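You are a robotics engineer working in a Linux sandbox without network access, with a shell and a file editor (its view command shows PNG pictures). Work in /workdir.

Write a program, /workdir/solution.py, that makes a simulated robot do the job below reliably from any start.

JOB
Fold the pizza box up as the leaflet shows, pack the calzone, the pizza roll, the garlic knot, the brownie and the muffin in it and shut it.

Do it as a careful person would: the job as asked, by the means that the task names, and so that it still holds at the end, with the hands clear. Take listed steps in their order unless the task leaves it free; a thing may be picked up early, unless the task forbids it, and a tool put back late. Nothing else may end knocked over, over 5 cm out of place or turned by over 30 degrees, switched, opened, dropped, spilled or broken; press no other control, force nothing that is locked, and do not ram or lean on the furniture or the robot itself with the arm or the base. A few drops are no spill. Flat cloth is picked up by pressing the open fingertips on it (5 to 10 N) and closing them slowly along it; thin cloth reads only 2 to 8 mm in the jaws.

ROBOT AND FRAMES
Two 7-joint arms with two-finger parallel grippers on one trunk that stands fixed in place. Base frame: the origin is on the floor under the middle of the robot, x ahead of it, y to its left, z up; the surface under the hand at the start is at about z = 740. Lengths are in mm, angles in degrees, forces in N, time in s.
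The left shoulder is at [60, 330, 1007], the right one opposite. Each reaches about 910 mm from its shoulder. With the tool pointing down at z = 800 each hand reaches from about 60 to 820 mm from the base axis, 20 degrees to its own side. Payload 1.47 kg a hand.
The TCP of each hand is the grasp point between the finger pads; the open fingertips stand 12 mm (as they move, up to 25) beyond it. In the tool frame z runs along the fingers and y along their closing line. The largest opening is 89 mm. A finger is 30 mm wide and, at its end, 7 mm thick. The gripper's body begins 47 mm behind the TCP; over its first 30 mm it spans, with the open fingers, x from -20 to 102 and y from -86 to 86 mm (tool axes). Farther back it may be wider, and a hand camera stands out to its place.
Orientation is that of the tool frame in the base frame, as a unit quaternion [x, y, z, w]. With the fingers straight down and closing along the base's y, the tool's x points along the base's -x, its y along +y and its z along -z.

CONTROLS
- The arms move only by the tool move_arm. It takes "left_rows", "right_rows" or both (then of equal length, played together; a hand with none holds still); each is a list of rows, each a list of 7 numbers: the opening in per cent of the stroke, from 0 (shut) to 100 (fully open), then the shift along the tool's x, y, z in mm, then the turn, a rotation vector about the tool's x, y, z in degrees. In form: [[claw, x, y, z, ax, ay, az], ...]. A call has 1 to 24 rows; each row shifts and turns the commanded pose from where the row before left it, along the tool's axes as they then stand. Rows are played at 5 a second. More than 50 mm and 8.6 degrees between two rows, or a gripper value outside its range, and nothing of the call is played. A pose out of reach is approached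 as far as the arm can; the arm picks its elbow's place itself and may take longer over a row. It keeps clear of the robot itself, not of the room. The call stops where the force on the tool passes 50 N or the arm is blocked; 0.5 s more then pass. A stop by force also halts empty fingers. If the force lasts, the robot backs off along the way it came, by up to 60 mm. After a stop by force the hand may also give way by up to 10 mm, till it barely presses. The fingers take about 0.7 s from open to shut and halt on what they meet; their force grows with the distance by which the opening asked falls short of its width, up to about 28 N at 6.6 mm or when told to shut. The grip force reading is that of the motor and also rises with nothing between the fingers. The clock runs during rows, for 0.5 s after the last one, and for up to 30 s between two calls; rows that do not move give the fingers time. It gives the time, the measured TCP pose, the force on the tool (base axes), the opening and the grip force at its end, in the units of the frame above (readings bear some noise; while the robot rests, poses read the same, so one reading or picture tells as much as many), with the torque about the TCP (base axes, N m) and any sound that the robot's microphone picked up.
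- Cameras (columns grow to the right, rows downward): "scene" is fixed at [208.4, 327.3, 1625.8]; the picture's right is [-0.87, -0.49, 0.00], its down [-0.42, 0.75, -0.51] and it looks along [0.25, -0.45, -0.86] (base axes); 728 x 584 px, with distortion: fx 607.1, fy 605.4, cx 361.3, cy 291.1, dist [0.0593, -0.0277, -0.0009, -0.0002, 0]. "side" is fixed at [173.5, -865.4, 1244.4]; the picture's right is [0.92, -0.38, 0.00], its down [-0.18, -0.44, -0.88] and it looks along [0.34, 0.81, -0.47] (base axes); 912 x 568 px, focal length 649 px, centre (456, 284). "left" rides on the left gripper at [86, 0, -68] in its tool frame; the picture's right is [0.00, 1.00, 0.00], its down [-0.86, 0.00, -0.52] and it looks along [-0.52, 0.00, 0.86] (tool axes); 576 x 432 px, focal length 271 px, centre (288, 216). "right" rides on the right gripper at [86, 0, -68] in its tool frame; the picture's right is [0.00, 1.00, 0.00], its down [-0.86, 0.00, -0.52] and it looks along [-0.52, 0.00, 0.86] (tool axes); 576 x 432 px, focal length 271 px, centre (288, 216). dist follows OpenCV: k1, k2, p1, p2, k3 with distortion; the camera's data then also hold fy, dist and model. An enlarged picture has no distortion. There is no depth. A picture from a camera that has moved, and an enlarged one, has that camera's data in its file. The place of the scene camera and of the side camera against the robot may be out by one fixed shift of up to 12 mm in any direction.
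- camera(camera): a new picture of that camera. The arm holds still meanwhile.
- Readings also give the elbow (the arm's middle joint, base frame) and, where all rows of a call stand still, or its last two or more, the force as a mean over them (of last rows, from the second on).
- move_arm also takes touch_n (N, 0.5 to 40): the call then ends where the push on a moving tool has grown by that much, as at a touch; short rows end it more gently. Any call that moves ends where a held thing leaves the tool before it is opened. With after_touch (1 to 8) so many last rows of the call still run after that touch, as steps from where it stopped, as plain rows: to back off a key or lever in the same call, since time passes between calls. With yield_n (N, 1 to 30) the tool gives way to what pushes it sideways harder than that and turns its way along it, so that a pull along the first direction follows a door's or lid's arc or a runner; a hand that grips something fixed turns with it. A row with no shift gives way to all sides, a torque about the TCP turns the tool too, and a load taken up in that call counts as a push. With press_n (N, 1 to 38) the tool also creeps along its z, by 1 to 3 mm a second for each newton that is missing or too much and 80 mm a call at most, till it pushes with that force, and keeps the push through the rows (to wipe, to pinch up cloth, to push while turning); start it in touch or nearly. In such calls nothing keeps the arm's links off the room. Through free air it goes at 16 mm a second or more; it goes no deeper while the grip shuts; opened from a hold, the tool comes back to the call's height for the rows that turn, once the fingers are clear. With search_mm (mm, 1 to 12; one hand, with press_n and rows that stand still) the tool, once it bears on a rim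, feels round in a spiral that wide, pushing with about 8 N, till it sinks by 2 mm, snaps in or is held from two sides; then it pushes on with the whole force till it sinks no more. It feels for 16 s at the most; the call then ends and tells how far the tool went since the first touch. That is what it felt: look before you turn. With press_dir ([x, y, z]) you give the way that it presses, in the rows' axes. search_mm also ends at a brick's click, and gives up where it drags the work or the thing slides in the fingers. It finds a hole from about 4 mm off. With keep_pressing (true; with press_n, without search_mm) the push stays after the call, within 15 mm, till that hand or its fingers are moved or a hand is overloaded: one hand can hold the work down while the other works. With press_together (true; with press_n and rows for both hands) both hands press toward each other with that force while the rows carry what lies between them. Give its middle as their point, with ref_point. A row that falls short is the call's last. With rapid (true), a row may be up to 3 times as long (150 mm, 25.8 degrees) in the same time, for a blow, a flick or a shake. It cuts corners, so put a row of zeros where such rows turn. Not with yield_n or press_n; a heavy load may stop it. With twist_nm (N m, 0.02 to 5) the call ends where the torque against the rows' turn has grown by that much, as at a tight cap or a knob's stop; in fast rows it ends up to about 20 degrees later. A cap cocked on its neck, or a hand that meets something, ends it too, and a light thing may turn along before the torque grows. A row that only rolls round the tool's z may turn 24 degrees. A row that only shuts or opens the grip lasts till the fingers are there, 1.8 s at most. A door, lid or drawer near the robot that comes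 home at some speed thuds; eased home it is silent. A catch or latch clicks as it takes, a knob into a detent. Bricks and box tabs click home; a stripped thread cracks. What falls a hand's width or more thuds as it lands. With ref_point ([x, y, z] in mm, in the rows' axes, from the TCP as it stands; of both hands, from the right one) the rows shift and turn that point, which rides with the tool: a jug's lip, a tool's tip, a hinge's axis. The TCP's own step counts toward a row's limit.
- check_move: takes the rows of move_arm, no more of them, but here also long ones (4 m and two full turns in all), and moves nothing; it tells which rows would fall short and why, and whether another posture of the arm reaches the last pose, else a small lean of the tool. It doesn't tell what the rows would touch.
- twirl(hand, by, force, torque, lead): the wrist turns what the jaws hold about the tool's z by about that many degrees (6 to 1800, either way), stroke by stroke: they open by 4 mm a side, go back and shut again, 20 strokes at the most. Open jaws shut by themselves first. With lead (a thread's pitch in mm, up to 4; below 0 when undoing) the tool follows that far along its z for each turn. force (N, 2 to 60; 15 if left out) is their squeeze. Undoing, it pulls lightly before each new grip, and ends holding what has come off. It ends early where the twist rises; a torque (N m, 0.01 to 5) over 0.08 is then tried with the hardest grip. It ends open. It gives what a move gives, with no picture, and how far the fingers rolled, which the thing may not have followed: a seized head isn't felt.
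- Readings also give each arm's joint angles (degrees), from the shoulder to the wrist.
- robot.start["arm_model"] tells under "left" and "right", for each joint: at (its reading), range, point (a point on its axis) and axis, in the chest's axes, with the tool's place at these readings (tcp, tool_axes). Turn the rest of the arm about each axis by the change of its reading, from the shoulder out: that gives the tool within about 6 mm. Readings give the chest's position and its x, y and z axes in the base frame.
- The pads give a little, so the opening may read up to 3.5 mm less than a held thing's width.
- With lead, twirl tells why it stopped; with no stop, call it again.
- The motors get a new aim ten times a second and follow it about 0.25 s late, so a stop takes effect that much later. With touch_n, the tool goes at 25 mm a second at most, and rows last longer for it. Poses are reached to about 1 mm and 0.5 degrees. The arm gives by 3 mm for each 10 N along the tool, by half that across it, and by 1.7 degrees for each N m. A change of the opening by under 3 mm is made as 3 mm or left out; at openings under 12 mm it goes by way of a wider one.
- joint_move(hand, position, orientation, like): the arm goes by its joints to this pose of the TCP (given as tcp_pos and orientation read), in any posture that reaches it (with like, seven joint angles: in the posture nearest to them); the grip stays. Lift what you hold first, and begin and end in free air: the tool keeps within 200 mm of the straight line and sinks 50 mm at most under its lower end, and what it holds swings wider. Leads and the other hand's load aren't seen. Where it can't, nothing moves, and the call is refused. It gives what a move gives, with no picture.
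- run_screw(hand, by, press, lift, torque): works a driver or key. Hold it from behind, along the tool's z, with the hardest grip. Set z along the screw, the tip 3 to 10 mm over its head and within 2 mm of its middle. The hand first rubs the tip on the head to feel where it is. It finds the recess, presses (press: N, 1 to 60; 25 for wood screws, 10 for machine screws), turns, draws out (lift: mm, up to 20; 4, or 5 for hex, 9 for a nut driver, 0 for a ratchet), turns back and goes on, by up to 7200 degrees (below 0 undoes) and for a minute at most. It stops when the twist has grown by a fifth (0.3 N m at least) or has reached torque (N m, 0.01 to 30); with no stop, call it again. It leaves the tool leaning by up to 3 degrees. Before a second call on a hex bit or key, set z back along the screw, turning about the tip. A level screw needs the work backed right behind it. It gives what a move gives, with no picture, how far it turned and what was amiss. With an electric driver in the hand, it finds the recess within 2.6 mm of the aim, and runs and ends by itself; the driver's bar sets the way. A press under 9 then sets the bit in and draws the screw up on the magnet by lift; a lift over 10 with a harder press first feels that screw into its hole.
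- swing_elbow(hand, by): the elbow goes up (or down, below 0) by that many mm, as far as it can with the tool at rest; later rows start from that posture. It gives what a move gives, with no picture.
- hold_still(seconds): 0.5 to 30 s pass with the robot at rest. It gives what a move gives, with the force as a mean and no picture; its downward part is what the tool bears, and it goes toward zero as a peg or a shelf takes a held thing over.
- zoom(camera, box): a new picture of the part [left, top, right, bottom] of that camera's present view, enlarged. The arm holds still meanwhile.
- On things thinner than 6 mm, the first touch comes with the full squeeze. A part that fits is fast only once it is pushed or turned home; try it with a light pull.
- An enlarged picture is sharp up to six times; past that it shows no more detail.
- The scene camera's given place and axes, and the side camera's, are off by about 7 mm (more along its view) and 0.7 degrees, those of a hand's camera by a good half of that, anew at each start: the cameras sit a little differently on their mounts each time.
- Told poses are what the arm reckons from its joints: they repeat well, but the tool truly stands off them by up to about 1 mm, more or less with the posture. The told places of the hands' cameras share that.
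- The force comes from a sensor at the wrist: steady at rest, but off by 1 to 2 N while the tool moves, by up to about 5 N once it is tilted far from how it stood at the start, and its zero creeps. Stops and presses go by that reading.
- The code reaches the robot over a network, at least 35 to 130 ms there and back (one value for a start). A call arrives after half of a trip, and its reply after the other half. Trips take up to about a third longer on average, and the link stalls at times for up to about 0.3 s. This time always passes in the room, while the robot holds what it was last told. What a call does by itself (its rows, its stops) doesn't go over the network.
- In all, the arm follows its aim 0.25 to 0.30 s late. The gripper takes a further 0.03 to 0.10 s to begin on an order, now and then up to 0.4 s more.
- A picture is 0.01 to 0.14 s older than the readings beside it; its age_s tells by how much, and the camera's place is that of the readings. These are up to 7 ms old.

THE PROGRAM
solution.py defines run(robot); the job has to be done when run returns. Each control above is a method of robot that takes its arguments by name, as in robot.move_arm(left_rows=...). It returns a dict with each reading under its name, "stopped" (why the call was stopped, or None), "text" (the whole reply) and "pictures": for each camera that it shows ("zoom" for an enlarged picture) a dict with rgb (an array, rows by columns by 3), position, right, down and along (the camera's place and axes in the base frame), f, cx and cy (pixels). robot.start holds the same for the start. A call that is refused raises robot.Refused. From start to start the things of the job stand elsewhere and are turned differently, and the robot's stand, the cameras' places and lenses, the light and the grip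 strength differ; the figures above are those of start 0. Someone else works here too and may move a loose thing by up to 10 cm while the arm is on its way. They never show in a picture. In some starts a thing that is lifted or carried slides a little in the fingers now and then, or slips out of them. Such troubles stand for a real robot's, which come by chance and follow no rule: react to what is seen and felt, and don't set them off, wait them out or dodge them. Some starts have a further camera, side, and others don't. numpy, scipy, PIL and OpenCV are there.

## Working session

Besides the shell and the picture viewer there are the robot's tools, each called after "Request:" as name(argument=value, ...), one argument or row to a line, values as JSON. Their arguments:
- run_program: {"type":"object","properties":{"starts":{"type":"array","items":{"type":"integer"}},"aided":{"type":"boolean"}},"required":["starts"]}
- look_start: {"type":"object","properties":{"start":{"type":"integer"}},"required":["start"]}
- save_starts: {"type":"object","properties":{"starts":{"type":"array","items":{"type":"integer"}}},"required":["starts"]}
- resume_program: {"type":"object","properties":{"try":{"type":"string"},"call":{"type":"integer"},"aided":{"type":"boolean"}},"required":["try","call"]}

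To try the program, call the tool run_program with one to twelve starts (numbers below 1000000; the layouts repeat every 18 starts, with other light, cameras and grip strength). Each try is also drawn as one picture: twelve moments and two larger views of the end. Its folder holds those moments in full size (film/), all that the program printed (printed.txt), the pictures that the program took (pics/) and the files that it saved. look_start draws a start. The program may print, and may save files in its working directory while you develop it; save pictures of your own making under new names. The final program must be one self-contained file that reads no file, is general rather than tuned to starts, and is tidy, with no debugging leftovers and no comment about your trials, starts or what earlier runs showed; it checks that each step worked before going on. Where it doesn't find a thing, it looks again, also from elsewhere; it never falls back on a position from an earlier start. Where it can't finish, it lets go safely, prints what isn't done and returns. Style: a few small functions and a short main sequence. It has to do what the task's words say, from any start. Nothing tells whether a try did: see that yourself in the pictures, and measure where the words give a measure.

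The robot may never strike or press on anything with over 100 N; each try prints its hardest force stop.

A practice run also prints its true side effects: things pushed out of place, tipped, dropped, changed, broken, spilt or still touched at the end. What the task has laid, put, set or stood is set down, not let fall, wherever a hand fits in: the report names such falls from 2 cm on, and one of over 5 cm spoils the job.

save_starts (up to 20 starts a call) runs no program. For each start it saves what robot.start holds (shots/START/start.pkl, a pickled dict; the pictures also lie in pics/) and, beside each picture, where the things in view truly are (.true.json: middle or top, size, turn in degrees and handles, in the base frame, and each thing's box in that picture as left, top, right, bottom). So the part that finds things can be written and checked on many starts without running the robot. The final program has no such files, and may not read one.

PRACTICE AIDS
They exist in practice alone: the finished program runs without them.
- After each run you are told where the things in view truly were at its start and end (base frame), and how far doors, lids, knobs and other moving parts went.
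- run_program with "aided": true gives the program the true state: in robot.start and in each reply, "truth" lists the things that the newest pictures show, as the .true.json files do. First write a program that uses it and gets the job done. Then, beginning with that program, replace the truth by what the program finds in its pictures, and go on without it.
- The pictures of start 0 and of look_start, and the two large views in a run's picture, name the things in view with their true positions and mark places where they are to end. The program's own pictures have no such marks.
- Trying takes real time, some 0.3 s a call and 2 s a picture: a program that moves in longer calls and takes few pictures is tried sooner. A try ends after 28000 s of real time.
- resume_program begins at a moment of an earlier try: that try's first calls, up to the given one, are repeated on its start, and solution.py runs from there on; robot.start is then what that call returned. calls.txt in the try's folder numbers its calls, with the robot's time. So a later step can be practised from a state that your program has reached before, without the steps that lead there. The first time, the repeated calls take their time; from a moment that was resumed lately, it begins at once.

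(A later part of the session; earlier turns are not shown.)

```bash
cd /workdir && ls && wc -l src/*
```

```text
clear.py
clear2.py
ct.py
ev.py
ev2.py
ev3.py
ev4.py
ev5.py
ev6.py
ev7.py
final.py
final_085.py
final_087.py
final_090.py
final_106.py
final_build.py
grip.py
k1.py
k2.py
k3.py
kin.py
leaf.py
leaffit.py
lg.sh
lg2.sh
mk.py
mkset.py
mont.py
old
pics
probe.py
runs
short.sh
shots
sm.sh
solution.py
src
src_045
src_048
src_072
src_079
src_080
src_084
src_086
src_087
src_090
src_106
st.sh
start0
t.py
t_room.py
tools.py
v
zm.sh
  187 src/a_rig.py
  128 src/b_see.py
  120 src/b_spot.py
  334 src/c_fold.py
  169 src/d_lid.py
  113 src/e_food.py
   66 src/f_shut.py
   30 src/g_main.py
  138 src/z_dev.py
 1285 total
```

```bash
cd /workdir && cat src/c_fold.py
```

```text
# ---------------------------------------------------------------- folding

HOME, HOME_YAW = np.array([430.0, -155.0]), -5
SIDE = {"left": -1, "right": 1}
OTHER = {"left": "right", "right": "left"}


class Edge:
    """One hand's fingertip poses at one side of the box, by distance out from the middle, up and along."""

    def __init__(self, box, hand, out, yaw=None):
        self.box, self.hand, self.out, self.floor = box, hand, out, 0.0
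        self.yaw = -90 * SIDE[hand] if yaw is None else yaw
        self.along = np.abs(np.cross(Z, out))

    def pose(self, out, z, claw, lean=0, along=0, finger=1):
        """finger is 1 for the outer pad, -1 for the inner one, 0 for their middle; lean tips the hand outward."""
        axes = rot(np.cross(Z, self.out), lean) @ join([0, 0, self.yaw])
        point = self.box.at(*(self.out * out + self.along * along + Z * (z + self.floor)))
        return tip_pose(point, self.box.axes @ axes, claw, finger * np.sign(axes[:, 1] @ self.out))

    def push(self, arms):
        """The force with which the hand pushes inward."""
        return arms.force(self.hand) @ self.box.axes @ self.out


def rise(arms, hand, height=90):
    """Takes the hand straight up until its TCP is that high over the table."""
    arms.travel(hand, arms.shifted(hand, Z * max(0, TABLE + height - arms.aim[hand][0][2])))


def hover(arms, hand, pose, height=90):
    """Goes up, across and down to the pose."""
    level = max(TABLE + height, pose[0][2])
    up = arms.shifted(hand, Z * max(0, level - arms.aim[hand][0][2]))
    arms.travel(hand, up, (np.r_[pose[0][:2], level], *pose[1:]), pose)


def press_down(arms, hand, newtons):
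    """Presses on the card under the fingertips without dragging it."""
    away = np.r_[arms.aim[hand][0][:2] - SHOULDER[hand], 0]
    arms.work(hand, arms.shifted(hand, -newtons * (Z / 2.2 + 0.2 * away / np.linalg.norm(away))), step=4)


def brace(arms, edge, out):
    """Sets the outer finger on the table against the card's edge and the inner finger on the card."""
    hover(arms, edge.hand, edge.pose(out + 4, 10, 100, 1.5))
    arms.touch(edge.hand, -16 * Z)
    arms.work(edge.hand, arms.shifted(edge.hand, edge.box.axes @ edge.out * -4))


def pry_up(arms, edge, hinge, length, height, newtons, roll=0):
    """Lifts a flat panel's edge that high with a pad pressed against it, so that it stays a little off the table.

    With each stroke the pad rolls that many degrees further under the edge. Tells whether it stayed on the edge.
    """
    hand, rim = edge.hand, hinge + length
    aim, lean = np.array([rim - newtons / 1.7, -0.5]), 5
    arms.work(hand, edge.pose(rim + 5, -0.7, 60, lean))
    arms.work(hand, edge.pose(*aim, 60, lean), step=3)
    for stroke in range(9):
        lifted = aim[1] + arms.pose(hand)[0][2] - arms.aim[hand][0][2]
        log(arms, 'arc %.1f' % lifted, edge, True)  # DEV
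        outward = np.array(cos_sin(np.degrees(np.arcsin(np.clip(lifted / length, 0, 1)))))
        slipped = stroke > 0 and edge.push(arms) < 2
        if slipped or lifted > height:
            break
        lacking = newtons - outward @ [edge.push(arms), arms.force(hand)[2]]
        aim += length / 7 * outward[::-1] * [-1, 1] - np.clip(lacking / 1.7, -3, 3) * outward
        lean = 5 + roll * stroke
        arms.work(hand, edge.pose(*aim, 60, lean), step=2 if stroke else 1)
    off_edge = [hinge, 0] + (length + 8) * outward
    arms.work(hand, edge.pose(*off_edge, 60, lean), edge.pose(rim + 6, 0.4 * length, 60, 8))
    log(arms, 'pried', edge, True)  # DEV
    return not slipped


def pry_side(arms, edge, height, roll):
    """Pries a side wall up, again if the pad came off early: a wall that lies low wedges against the finger."""
    for _ in range(3):
        press_down(arms, OTHER[edge.hand], 15 - arms.force(OTHER[edge.hand])[2])
        if pry_up(arms, edge, 89, 41, height, 19, roll):
            return


def find_floor(arms, edge, out):
    """Feels for the table with the outer fingertip."""
    edge.floor = 0.0
    hover(arms, edge.hand, edge.pose(out, 8, 60, 5))
    if not arms.touch(edge.hand, -14 * Z):
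        raise Failed("the table was not felt")
    edge.floor = arms.aim[edge.hand][0][2] - edge.pose(out, 0, 60, 5)[0][2]


def fold_side(arms, edge):
    """Folds a raised side wall well past upright and holds it there until the crease has set."""
    way = [(136, 1, 60), (122, 1.5, 60), (117, 11, 60), (111, 20, 55), (101, 27, 45), (89, 28, 35),
           (72, 25, 35), (59, 19, 35)]
    while STEPWISE and len(way) > 2:  # DEV
        arms.move({edge.hand: [edge.pose(*way.pop(0), 10)]}, step=6); log(arms, 'fold', edge)  # DEV
        if np.linalg.norm(arms.force(edge.hand)) > 25: break  # DEV
    if arms.move({edge.hand: [edge.pose(*p, 10) for p in way]}, step=6, touch_n=24):
        log(arms, 'jam', edge, True)  # DEV
        arms.work(edge.hand, arms.shifted(edge.hand, 20 * Z + 15 * edge.box.axes @ edge.out, 60))
        return False
    log(arms, 'over', edge, True)  # DEV
    folded = edge.push(arms) > 2.5
    if folded:
        arms.call("hold_still", seconds=6)
    arms.work(edge.hand, edge.pose(75, 26, 35, 10), edge.pose(105, 26, 35, 5))
    return folded


def grip_side(arms, edge):
    """Takes hold of a standing side wall that is already between the fingers or below them."""
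    arms.work(edge.hand, edge.pose(91, 7, 35, finger=0), step=20)
    arms.pinch(edge.hand, "the side wall", edge.pose(89, 7, 0, finger=0))


def find_blank(arms, eye):
    """Parks the right hand and surveys the table with the left one."""
    arms.jump("right", [330, -450, 1000], join([0, 0, -90]))
    eye.survey()


def raise_far_wall(arms, eye):
    """The left hand blocks the blank while the right one pries the far wall up, folds it and takes hold of it."""
    hover(arms, "left", eye.stand(eye.box.at(-90, 20, 290), 90 + eye.box.yaw), 100)
    arms.jump("right", eye.box.at(120, -90, 160), join([0, 0, -90]))
    for _ in range(6):
        box = eye.box
        stop, edge = Edge(box, "left", -X), Edge(box, "right", X)
        find_floor(arms, edge, 137)
        eye.find_box(NEAR_HALF, -90, 20)
        if np.linalg.norm(eye.box.at(130, 0, 0) - box.at(130, 0, 0)) > 4:
            continue
        brace(arms, stop, 130)
        pry_side(arms, edge, 24, 2.5)
        if fold_side(arms, edge):
            return grip_side(arms, edge)
        eye.find_box(NEAR_HALF, -90, 20)
    raise Failed("the far wall did not come up")


def draw_home(arms, eye):
    """Slides the blank by its far wall to where both hands reach all of it."""
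    home = Box(HOME, HOME_YAW)
    nearer = min(home, eye.box, key=lambda box: box.centre[0])
    hover(arms, "left", eye.stand(nearer.at(-90, 20, 290), 90 + nearer.yaw), 100)
    for _ in range(3):
        position, axes, claw = arms.aim["right"]
        arms.work("right", (home.at(*eye.box.local(position)), home.axes @ eye.box.axes.T @ axes, claw), step=15)
        eye.box = home
        eye.find_box(NEAR_HALF, -90, 20)
        if np.linalg.norm(eye.box.centre - home.centre) < 8:
            return
    raise Failed("the blank did not follow the hand")


def raise_near_wall(arms, eye):
    """The right hand blocks the blank while the left one pries the near wall up and folds it."""
    for _ in range(6):
        stop, edge = Edge(eye.box, "right", X), Edge(eye.box, "left", -X)
        find_floor(arms, edge, 137)
        arms.work("right", stop.pose(94, 10, 100, 1.5))
        arms.touch("right", -16 * Z)
        arms.work("right", arms.shifted("right", eye.box.axes @ stop.out * -3.5))
        pry_side(arms, edge, 26, 4)
        arms.work("right", stop.pose(94, 10, 100, 1.5), stop.pose(91, 10, 35, finger=0))
        grip_side(arms, stop)
        if fold_side(arms, edge):
            return
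        eye.find_box(NEAR_HALF, -90, 20)
    raise Failed("the near wall did not come up")


def fold_ear(arms, edge, end):
    """Sweeps an ear round and squeezes it toward its wall; a back ear for longer, or the back wall would jam on it."""
    def inner(out, along, claw, z=11):
        return edge.pose(out, z, claw, along=end * (along + 15), finger=-1)
    hover(arms, edge.hand, inner(122, 118, 14))
    arms.work(edge.hand, inner(80, 112, 14), inner(63, 99, 14), inner(62, 99, 58), inner(62, 70, 55),
              inner(66, 58, 45), inner(74, 56, 22))
    log(arms, 'ear', edge, True)  # DEV
    if end < 0:
        arms.call("hold_still", seconds=3)
    arms.work(edge.hand, inner(66, 58, 45), inner(60, 70, 55), inner(60, 102, 55))
    rise(arms, edge.hand)
    log(arms, 'eared', edge, True)  # DEV


def hold_base(arms, box, hand, v, newtons):
    """Presses the base down with the open fingertips, leaning away from the other hand."""
    axes = box.axes @ rot(X, 15 * SIDE[hand]) @ join([0, 0, 90 if hand == "left" else -270])
    hover(arms, hand, tip_pose(box.at(0, v, 15), axes, 100))
    if not arms.touch(hand, -16 * Z):
        raise Failed("the base was not felt")
    press_down(arms, hand, newtons)
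    log(arms, 'hold', hand=hand, box=box)  # DEV


def step_aside(arms, box, hand):
    """Takes the hand up and to its own end of the box."""
    rise(arms, hand, 110)
    arms.travel(hand, (box.at(0, -190 * SIDE[hand], 130), *arms.aim[hand][1:]))


def ears_left(eye, end):
    """The sides at which an ear of that end of the box still sticks out over the table."""
    view = eye.look_from(eye.box.at(0, 70, 290), 90 + eye.box.yaw)
    print('   ears', np.round(view.tints(np.array([eye.box.at(u, 120 * end, 28) for u in (94, -94)])) - eye.grey, 2).tolist())  # DEV
    return [out for out in (X, -X) if eye.sees_brown(view, [eye.box.at(94 * out[0], 120 * end, 28)])[0]]


def fold_ears(arms, eye):
    """At each end of the box one hand folds both ears in while the other holds the base down."""
    arms.work("right", arms.shifted("right", claw=35))
    for hand, end, hold, newtons in (("right", -1, 55, 8), ("left", 1, -45, 14)):
        sides = [X, -X]
        for _ in range(3):
            step_aside(arms, eye.box, hand)
            hold_base(arms, eye.box, OTHER[hand], hold, newtons)
            for out in sides:
                fold_ear(arms, Edge(eye.box, hand, out), end)
            if hand == "right":
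                step_aside(arms, eye.box, hand)
            sides = ears_left(eye, end)
            if not sides:
                break
        else:
            raise Failed("an ear stays out")


def on_inner_wall(edge, front, top, inner, claw=0):
    """The grip on the inner wall when the three creases of the front stand at these angles."""
    point = np.array([94, 1.5])
    for length, angle in ((43, front), (7, front + top), (7, front + top + inner)):
        point = point + length * np.array(cos_sin(angle))
    return edge.pose(*point, claw, 90 - angle, finger=0)


def between(edge, inner, outer):
    """The pose with the ends of the two pads at these (out, z) points."""
    span = np.subtract(outer, inner)
    lean = np.degrees(np.arctan2(-span[1], span[0]))
    return edge.pose(*inner, np.hypot(*span) / MM_PER_CLAW, lean, 52, finger=-1)


def raise_front_wall(arms, eye):
    """Gets a finger under the front panel, stands it up and starts the creases at its top."""
    VIEW[0] = 'left'  # DEV
    edge = Edge(eye.box, "left", Y, 180)
    find_floor(arms, edge, 192)
    press_down(arms, "right", 17)
    held = arms.pose("right")[0]
    pry_up(arms, edge, 94, 89, 42, 14.5)
    edge.box = eye.box = Box(eye.box.centre + arms.pose("right")[0] - held, eye.box.yaw)
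    arms.work("left", edge.pose(190, 0.5, 100, 6), edge.pose(178, 1, 100, 6))
    log(arms, 'under', edge, True)  # DEV
    way = [(177, 7, 95, 9), (171, 18, 85, 15), (163, 29, 65, 25), (152, 32, 50, 35), (143, 36, 35, 42),
           (136, 39, 30, 45)]
    arms.work("left", *[edge.pose(*p) for p in way], step=5)
    log(arms, 'up', edge, True)  # DEV
    arms.pinch("left", "the inner wall", on_inner_wall(edge, 44, 1, 0), within=(1.5, 4.5))
    log(arms, 'grip', edge, True)  # DEV
    arms.work("left", on_inner_wall(edge, 28, 24, 6), on_inner_wall(edge, 6, 40, 12))
    log(arms, 'low', edge, True)  # DEV
    offset = np.array([0, 3.0, -8])
    for top, inner in ((42, 16), (35, 25), (27, 45), (22, 65), (20, 80), (18, 97)):
        position, axes, claw = on_inner_wall(edge, 0, top, inner)
        arms.work("left", (position + edge.box.axes @ offset, axes, claw), step=4)
        offset += np.clip((arms.force("left") @ edge.box.axes - [0, -3, 17]) / 2.5, -5, 5) * [0, 1, 1]
        log(arms, 'turn %s' % offset, edge, inner > 90)  # DEV
    arms.call("hold_still", seconds=5)
    arms.work("left", on_inner_wall(edge, 15, 20, 70), on_inner_wall(edge, 45, 15, 52),
              on_inner_wall(edge, 40, 15, 52, 35))
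    log(arms, 'free', edge, True)  # DEV


def roll_inner_wall(arms, edge):
    """Backs the front wall with one finger while the other rolls the inner wall down, and pinches the two."""
    VIEW[0] = 'left'  # DEV
    hover(arms, "left", between(edge, (171, 48), (183, 39)), 115)
    way = [((156, 28), (168, 19)), ((132, 36), (142, 24)), ((112, 52), (124, 28)), ((90, 64), (110, 31)),
           ((80, 66), (106, 31)), ((76, 57), (106, 30))]
    arms.work("left", *[between(edge, *p) for p in way], step=8)
    log(arms, 'roll', edge, True)  # DEV
    for p in (((77, 46), (107, 28)), ((76, 36), (106, 26)), ((78, 27), (105, 22)), ((82, 20), (104, 17))):
        position, axes, claw = between(edge, *p)
        lag = np.clip(arms.aim["left"][0] - arms.pose("left")[0], -10, 10)
        arms.work("left", (position + lag, axes, claw), step=6)
        log(arms, 'roll', edge, True)  # DEV
    arms.work("left", edge.pose(94, 13, 22, 5, 52, 0), edge.pose(94, 13, 0, 5, 52, 0))
    log(arms, 'pinch', edge, True)  # DEV
    arms.work("left", edge.pose(91, 1, 0, 0, 52, 0), edge.pose(91, 7, 0, 0, 52, 0), step=3)
    log(arms, 'down', edge, True)  # DEV
    return arms.width("left") > 7


def seat_tabs(arms, box):
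    """Presses on the wall top with the right hand while the left one eases its pinch."""
    def tips(u, v, z, back=5, near=0):
        return tip_pose(box.at(u, v, z), box.axes @ rot(X, back) @ rot(Y, -near) @ join([0, 0, -90]), 0)
    hover(arms, "right", tip_pose(box.at(0, -120, 80), box.axes @ join([5, 0, -270]), 0))
    arms.travel("right", tips(0, -120, 80), tips(-60, -60, 75), tips(-62, 88, 62, 25, 8))
    clicks = arms.clicks
    heights = iter(np.arange(45, 25, -1.5))
    for claw in (13.5, 0) * 5:
        while arms.force("right")[2] < 23 and (z := next(heights, None)):
            arms.move({"right": [tips(-62, 88, z, 25, 8)]}, 4)
            log(arms, 'seat', hand="right", box=box, pic=False)  # DEV
        arms.move({"left": [arms.shifted("left", claw=claw)] * 3})
        log(arms, 'ease', hand="right", box=box, pic=True)  # DEV
        if arms.clicks > clicks:
            break
    arms.move({"left": [arms.shifted("left", claw=30)]})
    log(arms, 'open', hand="right", box=box, pic=True)  # DEV
    arms.travel("right", tips(-62, 88, 62, 25, 8), tips(-60, -60, 75), tips(0, -170, 100))


def lock_front_wall(arms, eye):
    """Rolls the inner wall over the ears until its tabs are heard to click into the base."""
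    clicks = arms.clicks
    for _ in range(3):
        if roll_inner_wall(arms, Edge(eye.box, "left", Y, 180)):
            seat_tabs(arms, eye.box)
        if arms.clicks > clicks:
            return
        arms.work("left", arms.shifted("left", claw=70))
        rise(arms, "left", 130)
        hold_base(arms, eye.box, "right", -45, 14)
    raise Failed("the tabs did not click into their slots")
```

```bash
cd /workdir && cat src/a_rig.py src/b_see.py src/b_spot.py
```

```text
"""Folds a pizza box from its flat blank, packs five pieces of food and shuts the lid."""
import re
from collections import namedtuple
from contextlib import suppress
from functools import cached_property

import cv2
import numpy as np
from scipy import ndimage, optimize
from scipy.spatial.transform import Rotation

X, Y, Z = np.eye(3)
DOWN = np.diag([-1.0, 1.0, -1.0])
HANDS = ("left", "right")
SHOULDER = {"left": np.array([60.0, 330.0]), "right": np.array([60.0, -330.0])}
MID_YAW = {"left": 130, "right": -120}
MM_PER_CLAW = 0.887
TABLE = 740.0
OUT_OF_REACH = "out of reach"


class Failed(Exception):
    """A step could not be done."""


# ---------------------------------------------------------------- arms

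def rot(axis, degrees):
    return Rotation.from_rotvec(np.asarray(axis, float) * degrees, degrees=True).as_matrix()


def cos_sin(degrees):
    return np.cos(np.radians(degrees)), np.sin(np.radians(degrees))


def join(angles):
    """Tool axes from [swing about x, swing about y, yaw], all zero when pointing down."""
    return rot([angles[0], angles[1], 0], 1) @ rot(Z, angles[2]) @ DOWN


def split(axes, near_yaw):
    """The inverse of join, with the yaw nearest to near_yaw."""
    normal = np.cross(-Z, axes[:, 2])
    size = np.linalg.norm(normal)
    swing = normal / max(size, 1e-12) * np.degrees(np.arctan2(size, -axes[2, 2]))
    flat = rot(swing, -1) @ axes @ DOWN
    yaw = np.degrees(np.arctan2(flat[1, 0], flat[0, 0]))
    return np.r_[swing[:2], (yaw - near_yaw + 180) % 360 - 180 + near_yaw]


def tip_pose(point, axes, claw, finger=0):
    """Pose that puts the fingertips' middle (finger 0) or one pad's end (finger +-1, along tool y) at point."""
    beyond = np.interp(claw, [0, 12, 25, 50, 75, 100], [24.4, 25.1, 25.0, 23.5, 19.5, 12.2])
    return np.asarray(point) - axes @ [0, finger * claw * MM_PER_CLAW / 2, beyond], axes, claw


class Arms:
    """Moves the hands through poses (position, axes, claw) given in the base frame."""

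    def __init__(self, robot):
        self.robot = robot
        self.now, self.clicks = dict(robot.start), 0
        self.aim = {h: (*self.pose(h), min(100.0, self.width(h) / MM_PER_CLAW)) for h in HANDS}

    def call(self, name, **arguments):
        reply = getattr(self.robot, name)(**arguments)
        self.now.update(reply)
        self.clicks += bool(re.search("heard:.*click", reply["text"]))
        return reply

    def pose(self, hand):
        axes = Rotation.from_quat(self.now[hand + "_orientation"]).as_matrix()
        return np.array(self.now[hand + "_tcp_pos"], float), axes

    def force(self, hand):
        return np.array(self.now[hand + "_ft_force"], float)

    def width(self, hand):
        return self.now[hand + "_gripper_width"]

    def is_at(self, hand, goal):
        position, axes = self.pose(hand)
        turn_left = np.degrees(Rotation.from_matrix(axes.T @ goal[1]).magnitude())
        return np.linalg.norm(position - goal[0]) < 3.5 and turn_left < 1.5

    def sync(self, hand):
        self.aim[hand] = (*self.pose(hand), self.aim[hand][2])

    def row_ends(self, ways, step, turn):
        """Cuts the ways into rows, the same number for each hand."""
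        ends = {h: [self.aim[h]] for h in ways}
        for goals in zip(*ways.values()):
            legs, count = {}, 1
            for hand, (position, axes, claw) in zip(ways, goals):
                here = ends[hand][-1]
                first, last = split(here[1], MID_YAW[hand]), split(axes, MID_YAW[hand])
                if abs(last[2] - first[2]) > 335:
                    last = split(axes, first[2])
                legs[hand] = np.r_[here[0], first, here[2]], np.r_[position, last, claw]
                change = np.abs(legs[hand][1] - legs[hand][0])
                rows = max(np.linalg.norm(change[:3]) / step, (np.hypot(*change[3:5]) + change[5]) / turn)
                count = max(count, int(np.ceil(rows - 1e-6)))
            for hand, (first, last) in legs.items():
                ends[hand] += [(s[:3], join(s[3:6]), s[6]) for s in np.linspace(first, last, count + 1)[1:]]
        return ends

    def move(self, ways, step=30, turn=8, **options):
        """Plays one way (a list of poses) per hand; returns why it was stopped, or None."""
        ends = self.row_ends(ways, step, turn)
        for begin in range(0, min(map(len, ends.values())) - 1, 24):
            parts = {h: poses[begin:begin + 25] for h, poses in ends.items()}
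            rows = {h + "_rows": [row(a, b) for a, b in zip(p, p[1:])] for h, p in parts.items()}
            reply = self.call("move_arm", **rows, **options)
            self.aim.update({h: poses[-1] for h, poses in parts.items()})
            stopped = reply["stopped"] or OUT_OF_REACH * (OUT_OF_REACH in reply["text"])
            if stopped:
                at = begin + int((re.findall(r"row (\d+)", stopped) or [1])[0])
                self.aim = {h: (*self.pose(h), (ends[h][at] if h in ends else self.aim[h])[2]) for h in HANDS}
                if "left the tool" not in stopped:
                    return stopped
                return self.move({h: poses[max(1, at - 1):] for h, poses in ends.items()}, step, turn, **options)
        return None

    def work(self, hand, *poses, step=12):
        """A move in touch with the work."""
        stopped = self.move({hand: poses}, step)
        if stopped:
            raise Failed(f"the {hand} hand was stopped: {stopped}")

    def travel(self, hand, *poses, step=40):
        """A move through free air that is checked for having arrived."""
        for way in (poses, poses[-2:], poses[-1:]):
            stopped = self.move({hand: way}, step)
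            if stopped not in (None, OUT_OF_REACH):
                raise Failed(f"the {hand} hand was stopped: {stopped}")
            if not self.is_at(hand, poses[-1]):
                print('   settle', hand, self.pose(hand)[0] - poses[-1][0])  # DEV
                self.call("hold_still", seconds=1)
            if self.is_at(hand, poses[-1]):
                return
            print('SHORT', hand, self.pose(hand)[0] - poses[-1][0], self.now[hand + '_joint angles'])  # DEV
            self.sync(hand)
        raise Failed(f"the {hand} hand does not reach {np.round(poses[-1][0])}")

    def pinch(self, hand, what, *poses, step=12, within=(1.5, 7)):
        """A move with the hand shut that is checked by the opening for holding card at its end."""
        self.work(hand, *poses, step=step)
        if not within[0] < self.width(hand) < within[1]:
            raise Failed(f"the {hand} hand has no hold of {what}")

    def shifted(self, hand, by=(0, 0, 0), claw=None):
        position, axes, now = self.aim[hand]
        return position + by, axes, now if claw is None else claw

    def touch(self, hand, by, newtons=2):
        """Moves by at most that much and tells whether something was touched."""
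        return bool(self.move({hand: [self.shifted(hand, by)]}, step=4, touch_n=newtons))

    def swing_elbow(self, hand, height):
        """Lowers the elbow to that height, out of the other arm's way."""
        over = self.now[hand + "_elbow"][2] - height
        print('   elbow', self.now[hand + "_elbow"])  # DEV
        if over > 20:
            self.call("swing_elbow", hand=hand, by=-over)
            print('   elbow', self.now[hand + "_elbow"], self.now[hand + '_joint angles'])  # DEV

    def jump(self, hand, position, axes):
        """Goes there by the joints, the left elbow up and the right one out, so that the arms clear each other."""
        reach = np.asarray(position)[:2] - SHOULDER[hand]
        azimuth, yaw = np.degrees(np.arctan2(reach[1], reach[0])), split(axes, MID_YAW[hand])[2]
        if hand == "left":
            like = [-azimuth, 0, 0, 110, 0, 70, yaw - azimuth - 180]
        else:
            like = [azimuth - 66, 59, 74, 118, -67, 63, azimuth - yaw - 137]
        try:
            self.call("joint_move", hand=hand, position=[float(x) for x in position],
                      orientation=Rotation.from_matrix(axes).as_quat().tolist(),
                      like=np.clip(like, -170, 170).tolist())
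            self.sync(hand)
        except self.robot.Refused:
            print('   jump refused', hand, position)  # DEV
            self.travel(hand, (np.array(position, float), axes, self.aim[hand][2]))


def row(start, end):
    turn = Rotation.from_matrix(start[1].T @ end[1]).as_rotvec(degrees=True)
    return [float(x) for x in (end[2], *start[1].T @ (end[0] - start[0]), *turn)]


# ---------------------------------------------------------------- seeing the box

class Box:
    """The box's frame: u points away from the robot, v to the front wall, z up from the table."""

    def __init__(self, centre, yaw, tilt=0):
        """With a tilt, the box is tipped up on its front edge."""
        self.yaw, self.axes = yaw, rot(Z, yaw) @ rot(X, -tilt)
        self.centre = np.array([*centre[:2], TABLE]) + (rot(Z, yaw) - self.axes) @ (95.5 * Y)

    def at(self, u, v, z):
        return self.centre + self.axes @ [u, v, z]

    def local(self, point):
        return self.axes.T @ (np.asarray(point) - self.centre)

    def clearance(self, place):
        """How far the place (x, y) lies outside the walls."""
        return np.max(np.abs(self.local([*place, TABLE])[:2]) - [91, 96])


def outline(z, *segments):
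    """Pairs of a point (u, v, z) and its outward normal along these edges of the far half and their mirror images."""
    half = []
    for u0, v0, u1, v1 in segments:
        length = np.hypot(u1 - u0, v1 - v0)
        normal = (v0 - v1) / length, (u1 - u0) / length, 0
        half += [(point, normal) for point in np.linspace((u0, v0, z), (u1, v1, z), int(length / 7) + 1)]
    return np.r_[half, np.multiply(half, [-1, 1, 1])]


BLANK = outline(2, (4, 183, 27, 183), (36, 186, 59, 186), (68, 183, 78, 183), (81.8, 179, 84.1, 150),
                (95, 145.5, 115, 145.5), (119, 143, 126.7, 128.5), (128, 122, 128, 96), (130, 87, 130, -87),
                (128, -96, 128, -117), (126.7, -123.3, 119, -140), (117.5, -188, 117.5, -290),
                (77, -318, 67.5, -345), (62, -348, 4, -348))
NEAR_HALF = BLANK[BLANK[:, 0, 0] < 89]
RIM = outline(45, (4, 96, 82, 96), (90.5, 86, 90.5, -80))


class View:
    """A picture from a hand's camera; mount is the camera's error of place (mm) and turn (degrees)."""

    def __init__(self, picture, mount):
        told = np.column_stack([picture[name] for name in ("right", "down", "along")])
        self.position, self.axes = picture["position"] + told @ mount[:3], told @ rot(mount[3:], 1)
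        self.picture = picture

    @cached_property
    def logs(self):
        return np.log(cv2.GaussianBlur(self.picture["rgb"].astype(np.float32), (0, 0), 1.0) + 4)

    def pixels(self, points):
        seen = (points - self.position) @ self.axes
        middle = np.array([self.picture["cx"], self.picture["cy"]]) - 0.5
        return seen[..., :2] / np.maximum(seen[..., 2:], 1) * self.picture["f"] + middle

    def sample(self, field, points):
        """The values of a picture-sized field at these points in the room; NaN outside the picture."""
        columns, rows = np.moveaxis(self.pixels(points), -1, 0)
        return ndimage.map_coordinates(field, [rows, columns], order=1, cval=np.nan)

    def tints(self, points):
        """log(red / green) and log(green / blue) at these points, which do not change with the light's strength."""
        return np.stack([self.sample(self.logs[..., i] - self.logs[..., i + 1], points) for i in (0, 1)], -1)

    def light(self, points):
        """The log of the brightness at these points over their median's."""
        logs = self.sample(self.logs[..., 0], points)
        return np.nan_to_num(logs - np.nanmedian(logs))

    def brownness(self):
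        """High on card, low on the table, NaN on the black fingers."""
        red, _, blue = cv2.GaussianBlur(self.picture["rgb"].astype(np.float32), (0, 0), 0.8).transpose(2, 0, 1)
        return np.where(red > 0.3 * np.median(red), (red - blue) / (red + blue + 10), np.nan)


def placed(pose, points):
    """Points of the box's frame in the room, for the box's pose (x, y, yaw)."""
    return points @ rot(Z, pose[2]).T + [pose[0], pose[1], TABLE]


def rough_pose(view, shape, guess, span):
    """The pose within span (mm, degrees) of the guess with most brown inside the outline and least outside."""
    field, (points, normals) = view.brownness(), shape[::2].swapaxes(0, 1)
    steps = np.arange(-span[0], span[0] + 1, 7)
    shifts = np.stack(np.meshgrid(steps, steps, [0]), -1).reshape(-1, 1, 3)
    best = []
    for yaw in guess[2] + np.arange(-span[1], span[1] + 1, 3):
        inside, outside = (view.sample(field, placed((*guess[:2], yaw), points + by * normals) + shifts)
                           for by in (-8, 8))
        scores = np.nansum(np.clip(inside - outside, -0.15, 0.15), axis=1)
        best.append((scores.max(), *(guess[:2] + shifts[scores.argmax(), 0, :2]), yaw))
    return np.array(max(best)[1:])


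def edge_points(view, shape, pose, reach):
    """The outline's points with an edge of card within reach, that edge's pixels, and the normals there per mm."""
    points, normals = shape.swapaxes(0, 1)
    offsets = np.arange(-reach - 2, reach + 2.01, 0.25)
    profiles = view.sample(view.brownness(), placed(pose, points[:, None] + offsets[:, None] * normals[:, None]))
    falls = np.nan_to_num(profiles[:, :-16] - profiles[:, 16:])
    weights = np.maximum(falls - 0.6 * falls.max(axis=1, keepdims=True), 0) + 1e-9
    offset = weights @ offsets[8:-8] / weights.sum(axis=1)
    good = (falls.max(axis=1) > 0.09) & np.isfinite(profiles).all(axis=1)
    found, aside, beyond = (view.pixels(placed(pose, points + offset[:, None] * normals + by))[good]
                            for by in (0, np.cross(Z, normals), normals))
    across = (aside - found)[:, ::-1] * [1, -1]
    return points[good], found, across / np.sum(across * (beyond - found), axis=1, keepdims=True)


def fit_pose(pictures, shape, pose, mount, calibrate):
    """Fits the outline to the pictures' edges. Gives the pose, the mount and the least share of it that was seen."""
    def misses(values):
        return [np.sum((View(picture, mount + values[3:]).pixels(placed(values[:3], points)) - found) * across, axis=1)
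                for picture, (points, found, across) in zip(pictures, edges)]

    def costs(values):
        return np.r_[reach / 5 * np.arctan(np.concatenate(misses(values)) * 5 / reach), values[3:] * stiffness]

    stiffness = np.array([0.6, 0.6, 0.25, 10, 10, 20]) if calibrate else 100
    values = np.r_[pose, np.zeros(6)]
    for reach in (16, 8, 4):
        edges = [edge_points(View(picture, mount + values[3:]), shape, values[:3], reach) for picture in pictures]
        values = optimize.least_squares(costs, values).x
    share = min(np.sum(np.abs(miss) < 1.5) for miss in misses(values)) / len(shape)
    return values[:3], mount + values[3:], share


# ---------------------------------------------------------------- seeing the food

Food = namedtuple("Food", "name width gap waist tint shape")
SCORES = {}  # DEV
Sighting = namedtuple("Sighting", "place yaw level")
ARC = np.column_stack(cos_sin(np.arange(0, 361, 15)))
HALF_MOON, SQUARE, ROUND = ARC[:13] * [29, -29] + [0, 14.5], ARC[3::6] * 28, ARC * 22
FOODS = [Food("calzone", 28, 25.7, 7, (0.30, 0.45), HALF_MOON),
         Food("pizza roll", 44, 39.5, 11, (0.38, 0.43), ROUND),
         Food("garlic knot", 42, 39.1, 12, (0.205, 0.425), ROUND),
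         Food("brownie", 40, 35.5, 18, (0.22, 0.07), SQUARE),
         Food("muffin", 45, 40.5, 18, (0.23, 0.495), ROUND)]


def turned(shape, yaw):
    return shape @ rot(Z, yaw)[:2, :2].T


def stencil(shape, yaw):
    """A filter that takes the mean inside the turned shape less half the mean in a band round it."""
    inside = np.zeros((81 * 3, 81 * 3), np.uint8)
    cv2.fillPoly(inside, [np.round((turned(shape, yaw) + 40) * 3 + 1).astype(np.int32)], 1)
    band = (ndimage.distance_transform_edt(1 - inside) <= 15) - inside.astype(float)
    return 9 * cv2.resize(inside / inside.sum() - 0.5 * band / band.sum(), (81, 81), interpolation=cv2.INTER_AREA)


def food_scores(food, view, grey, grid):
    """How well the food's shape and colour fit at each point of the grid, and its best yaw there."""
    red, yellow = np.moveaxis(np.nan_to_num(view.tints(grid) - grey), -1, 0)
    hue, light = yellow - 1.4 * red, view.light(grid)
    if food.shape is SQUARE:
        foodness = np.min([(0.19 - np.abs(hue + 0.27)) / 0.06, (0.32 - yellow) / 0.06, -light / 0.15], axis=0)
    else:
        crust, dough, sauce = (yellow - 0.35) / 0.06, np.minimum(hue - 0.05, yellow - 0.25) / 0.05, (red - 0.27) / 0.05
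        foodness = np.minimum(np.max([crust, dough, sauce], axis=0), (light + 0.6) / 0.2)
    yaws = np.arange(0, 1 if food.shape is ROUND else 90 if food.shape is SQUARE else 360, 5)
    fits = np.array([cv2.filter2D(np.clip(foodness, 0, 1), -1, stencil(food.shape, yaw)) for yaw in yaws])
    mean = np.dstack([cv2.GaussianBlur(part, (0, 0), 6) for part in (red, yellow)])
    return fits.max(axis=0) - 2 * np.linalg.norm(mean - food.tint, axis=2), yaws[fits.argmax(axis=0)]


def spot_foods(view, grey, foods, middle, span, level, least):
    """The foods that score over least within span of the middle, by name, if they lie at that level over the table."""
    grid = np.stack(np.meshgrid(*[np.arange(m - s, m + s) for m, s in zip(middle, span)], TABLE + level), -1)[:, :, 0]
    maps = {food.name: food_scores(food, view, grey, grid + food.waist * Z) for food in foods}
    seen = {}
    while maps:
        name = max(maps, key=lambda n: maps[n][0].max())
        scores, yaws = maps.pop(name)
        at = np.unravel_index(scores.argmax(), scores.shape)
        if scores[at] > least:
            seen[name] = Sighting(grid[at][:2], yaws[at], level)
            SCORES[name] = scores[at]  # DEV
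            for others, _ in maps.values():
                others[np.linalg.norm(grid - grid[at], axis=2) < 28] = 0
    return seen


class Eye:
    """The left hand's camera and what it has found out: its own errors and where the box is."""

    def __init__(self, arms):
        self.arms, self.mount, self.grey, self.box = arms, np.zeros(6), np.zeros(2), None

    def view(self):
        return View(self.arms.call("camera", camera="left")["pictures"]["left"], self.mount)

    @staticmethod
    def stand(point, yaw, tilt=31):
        """The hand's pose with the camera at that point; at a tilt of 31 degrees it looks straight down."""
        axes = rot(Z, yaw) @ rot(Y, tilt) @ DOWN
        return point - axes @ [86, 0, -68], axes, 100

    def look_from(self, point, yaw, tilt=31):
        """Takes the camera to that point and gives its view."""
        stand = self.stand(np.array(point, float), yaw, tilt)
        hover(self.arms, "left", stand, 100)
        if abs(self.arms.now["left_joint angles"][2]) > 60:
            print('   rejump', self.arms.now["left_joint angles"])  # DEV
            self.arms.jump("left", *stand[:2])
        return self.view()

    def survey(self):
        """Finds the flat blank from three sides, which also shows how the camera sits on its mount."""
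        self.arms.jump("left", *self.stand(np.array([360, -60, 1060]), 10, 20)[:2])
        for shift in ([0, 0, 0], [0, 40, 50], [-30, -30, 20]):
            stands = ([360, -60, 1060], 10, 20), ([430, -110, 1090], 180), ([430, -120, 1060], 90)
            views = [self.look_from(np.add(point, shift), *turn) for point, *turn in stands]
            pose = rough_pose(views[1], BLANK, np.array([430, -130, 0]), (160, 45))
            pose, mount, share = fit_pose([view.picture for view in views], BLANK, pose, self.mount, True)
            note(self, 'survey', pose, share, mount)  # DEV
            if share > 0.25:
                self.mount, self.box = mount, Box(pose, pose[2])
                self.grey = np.nanmedian(views[1].tints(placed(pose, BLANK[:, 0] + 20 * BLANK[:, 1])), axis=0)
                return
        raise Failed("the blank was not found")

    def find_box(self, shape, u=0, v=0, yaw=90):
        """Finds the box anew from over its point (u, v); gives the last view."""
        guess = np.r_[self.box.centre[:2], self.box.yaw]
        for aside, height in ((0, 290), (30, 350), (-20, 400)):
            view = self.look_from(self.box.at(u, v + aside, height), yaw + self.box.yaw)
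            rough = rough_pose(view, shape, guess, (112, 15))
            pose, _, share = fit_pose([view.picture], shape, rough, self.mount, False)
            note(self, 'find', pose, share)  # DEV
            if share > 0.2:
                self.box = Box(pose, pose[2])
                return view
        raise Failed("the box was not found")

    def sees_brown(self, view, points):
        """For each of these points, whether the view shows card or wood there rather than the table."""
        return np.sum(view.tints(np.array(points)) - self.grey, axis=1) > 0.2

    def foods(self, view, foods, middle, span, level, within=np.inf, least=0.5):
        seen = spot_foods(view, self.grey, foods, middle, span, level, least)
        note_foods(self, seen, foods, view, middle, span, level)  # DEV
        return {name: s for name, s in seen.items() if np.linalg.norm(s.place - middle) < within}
```

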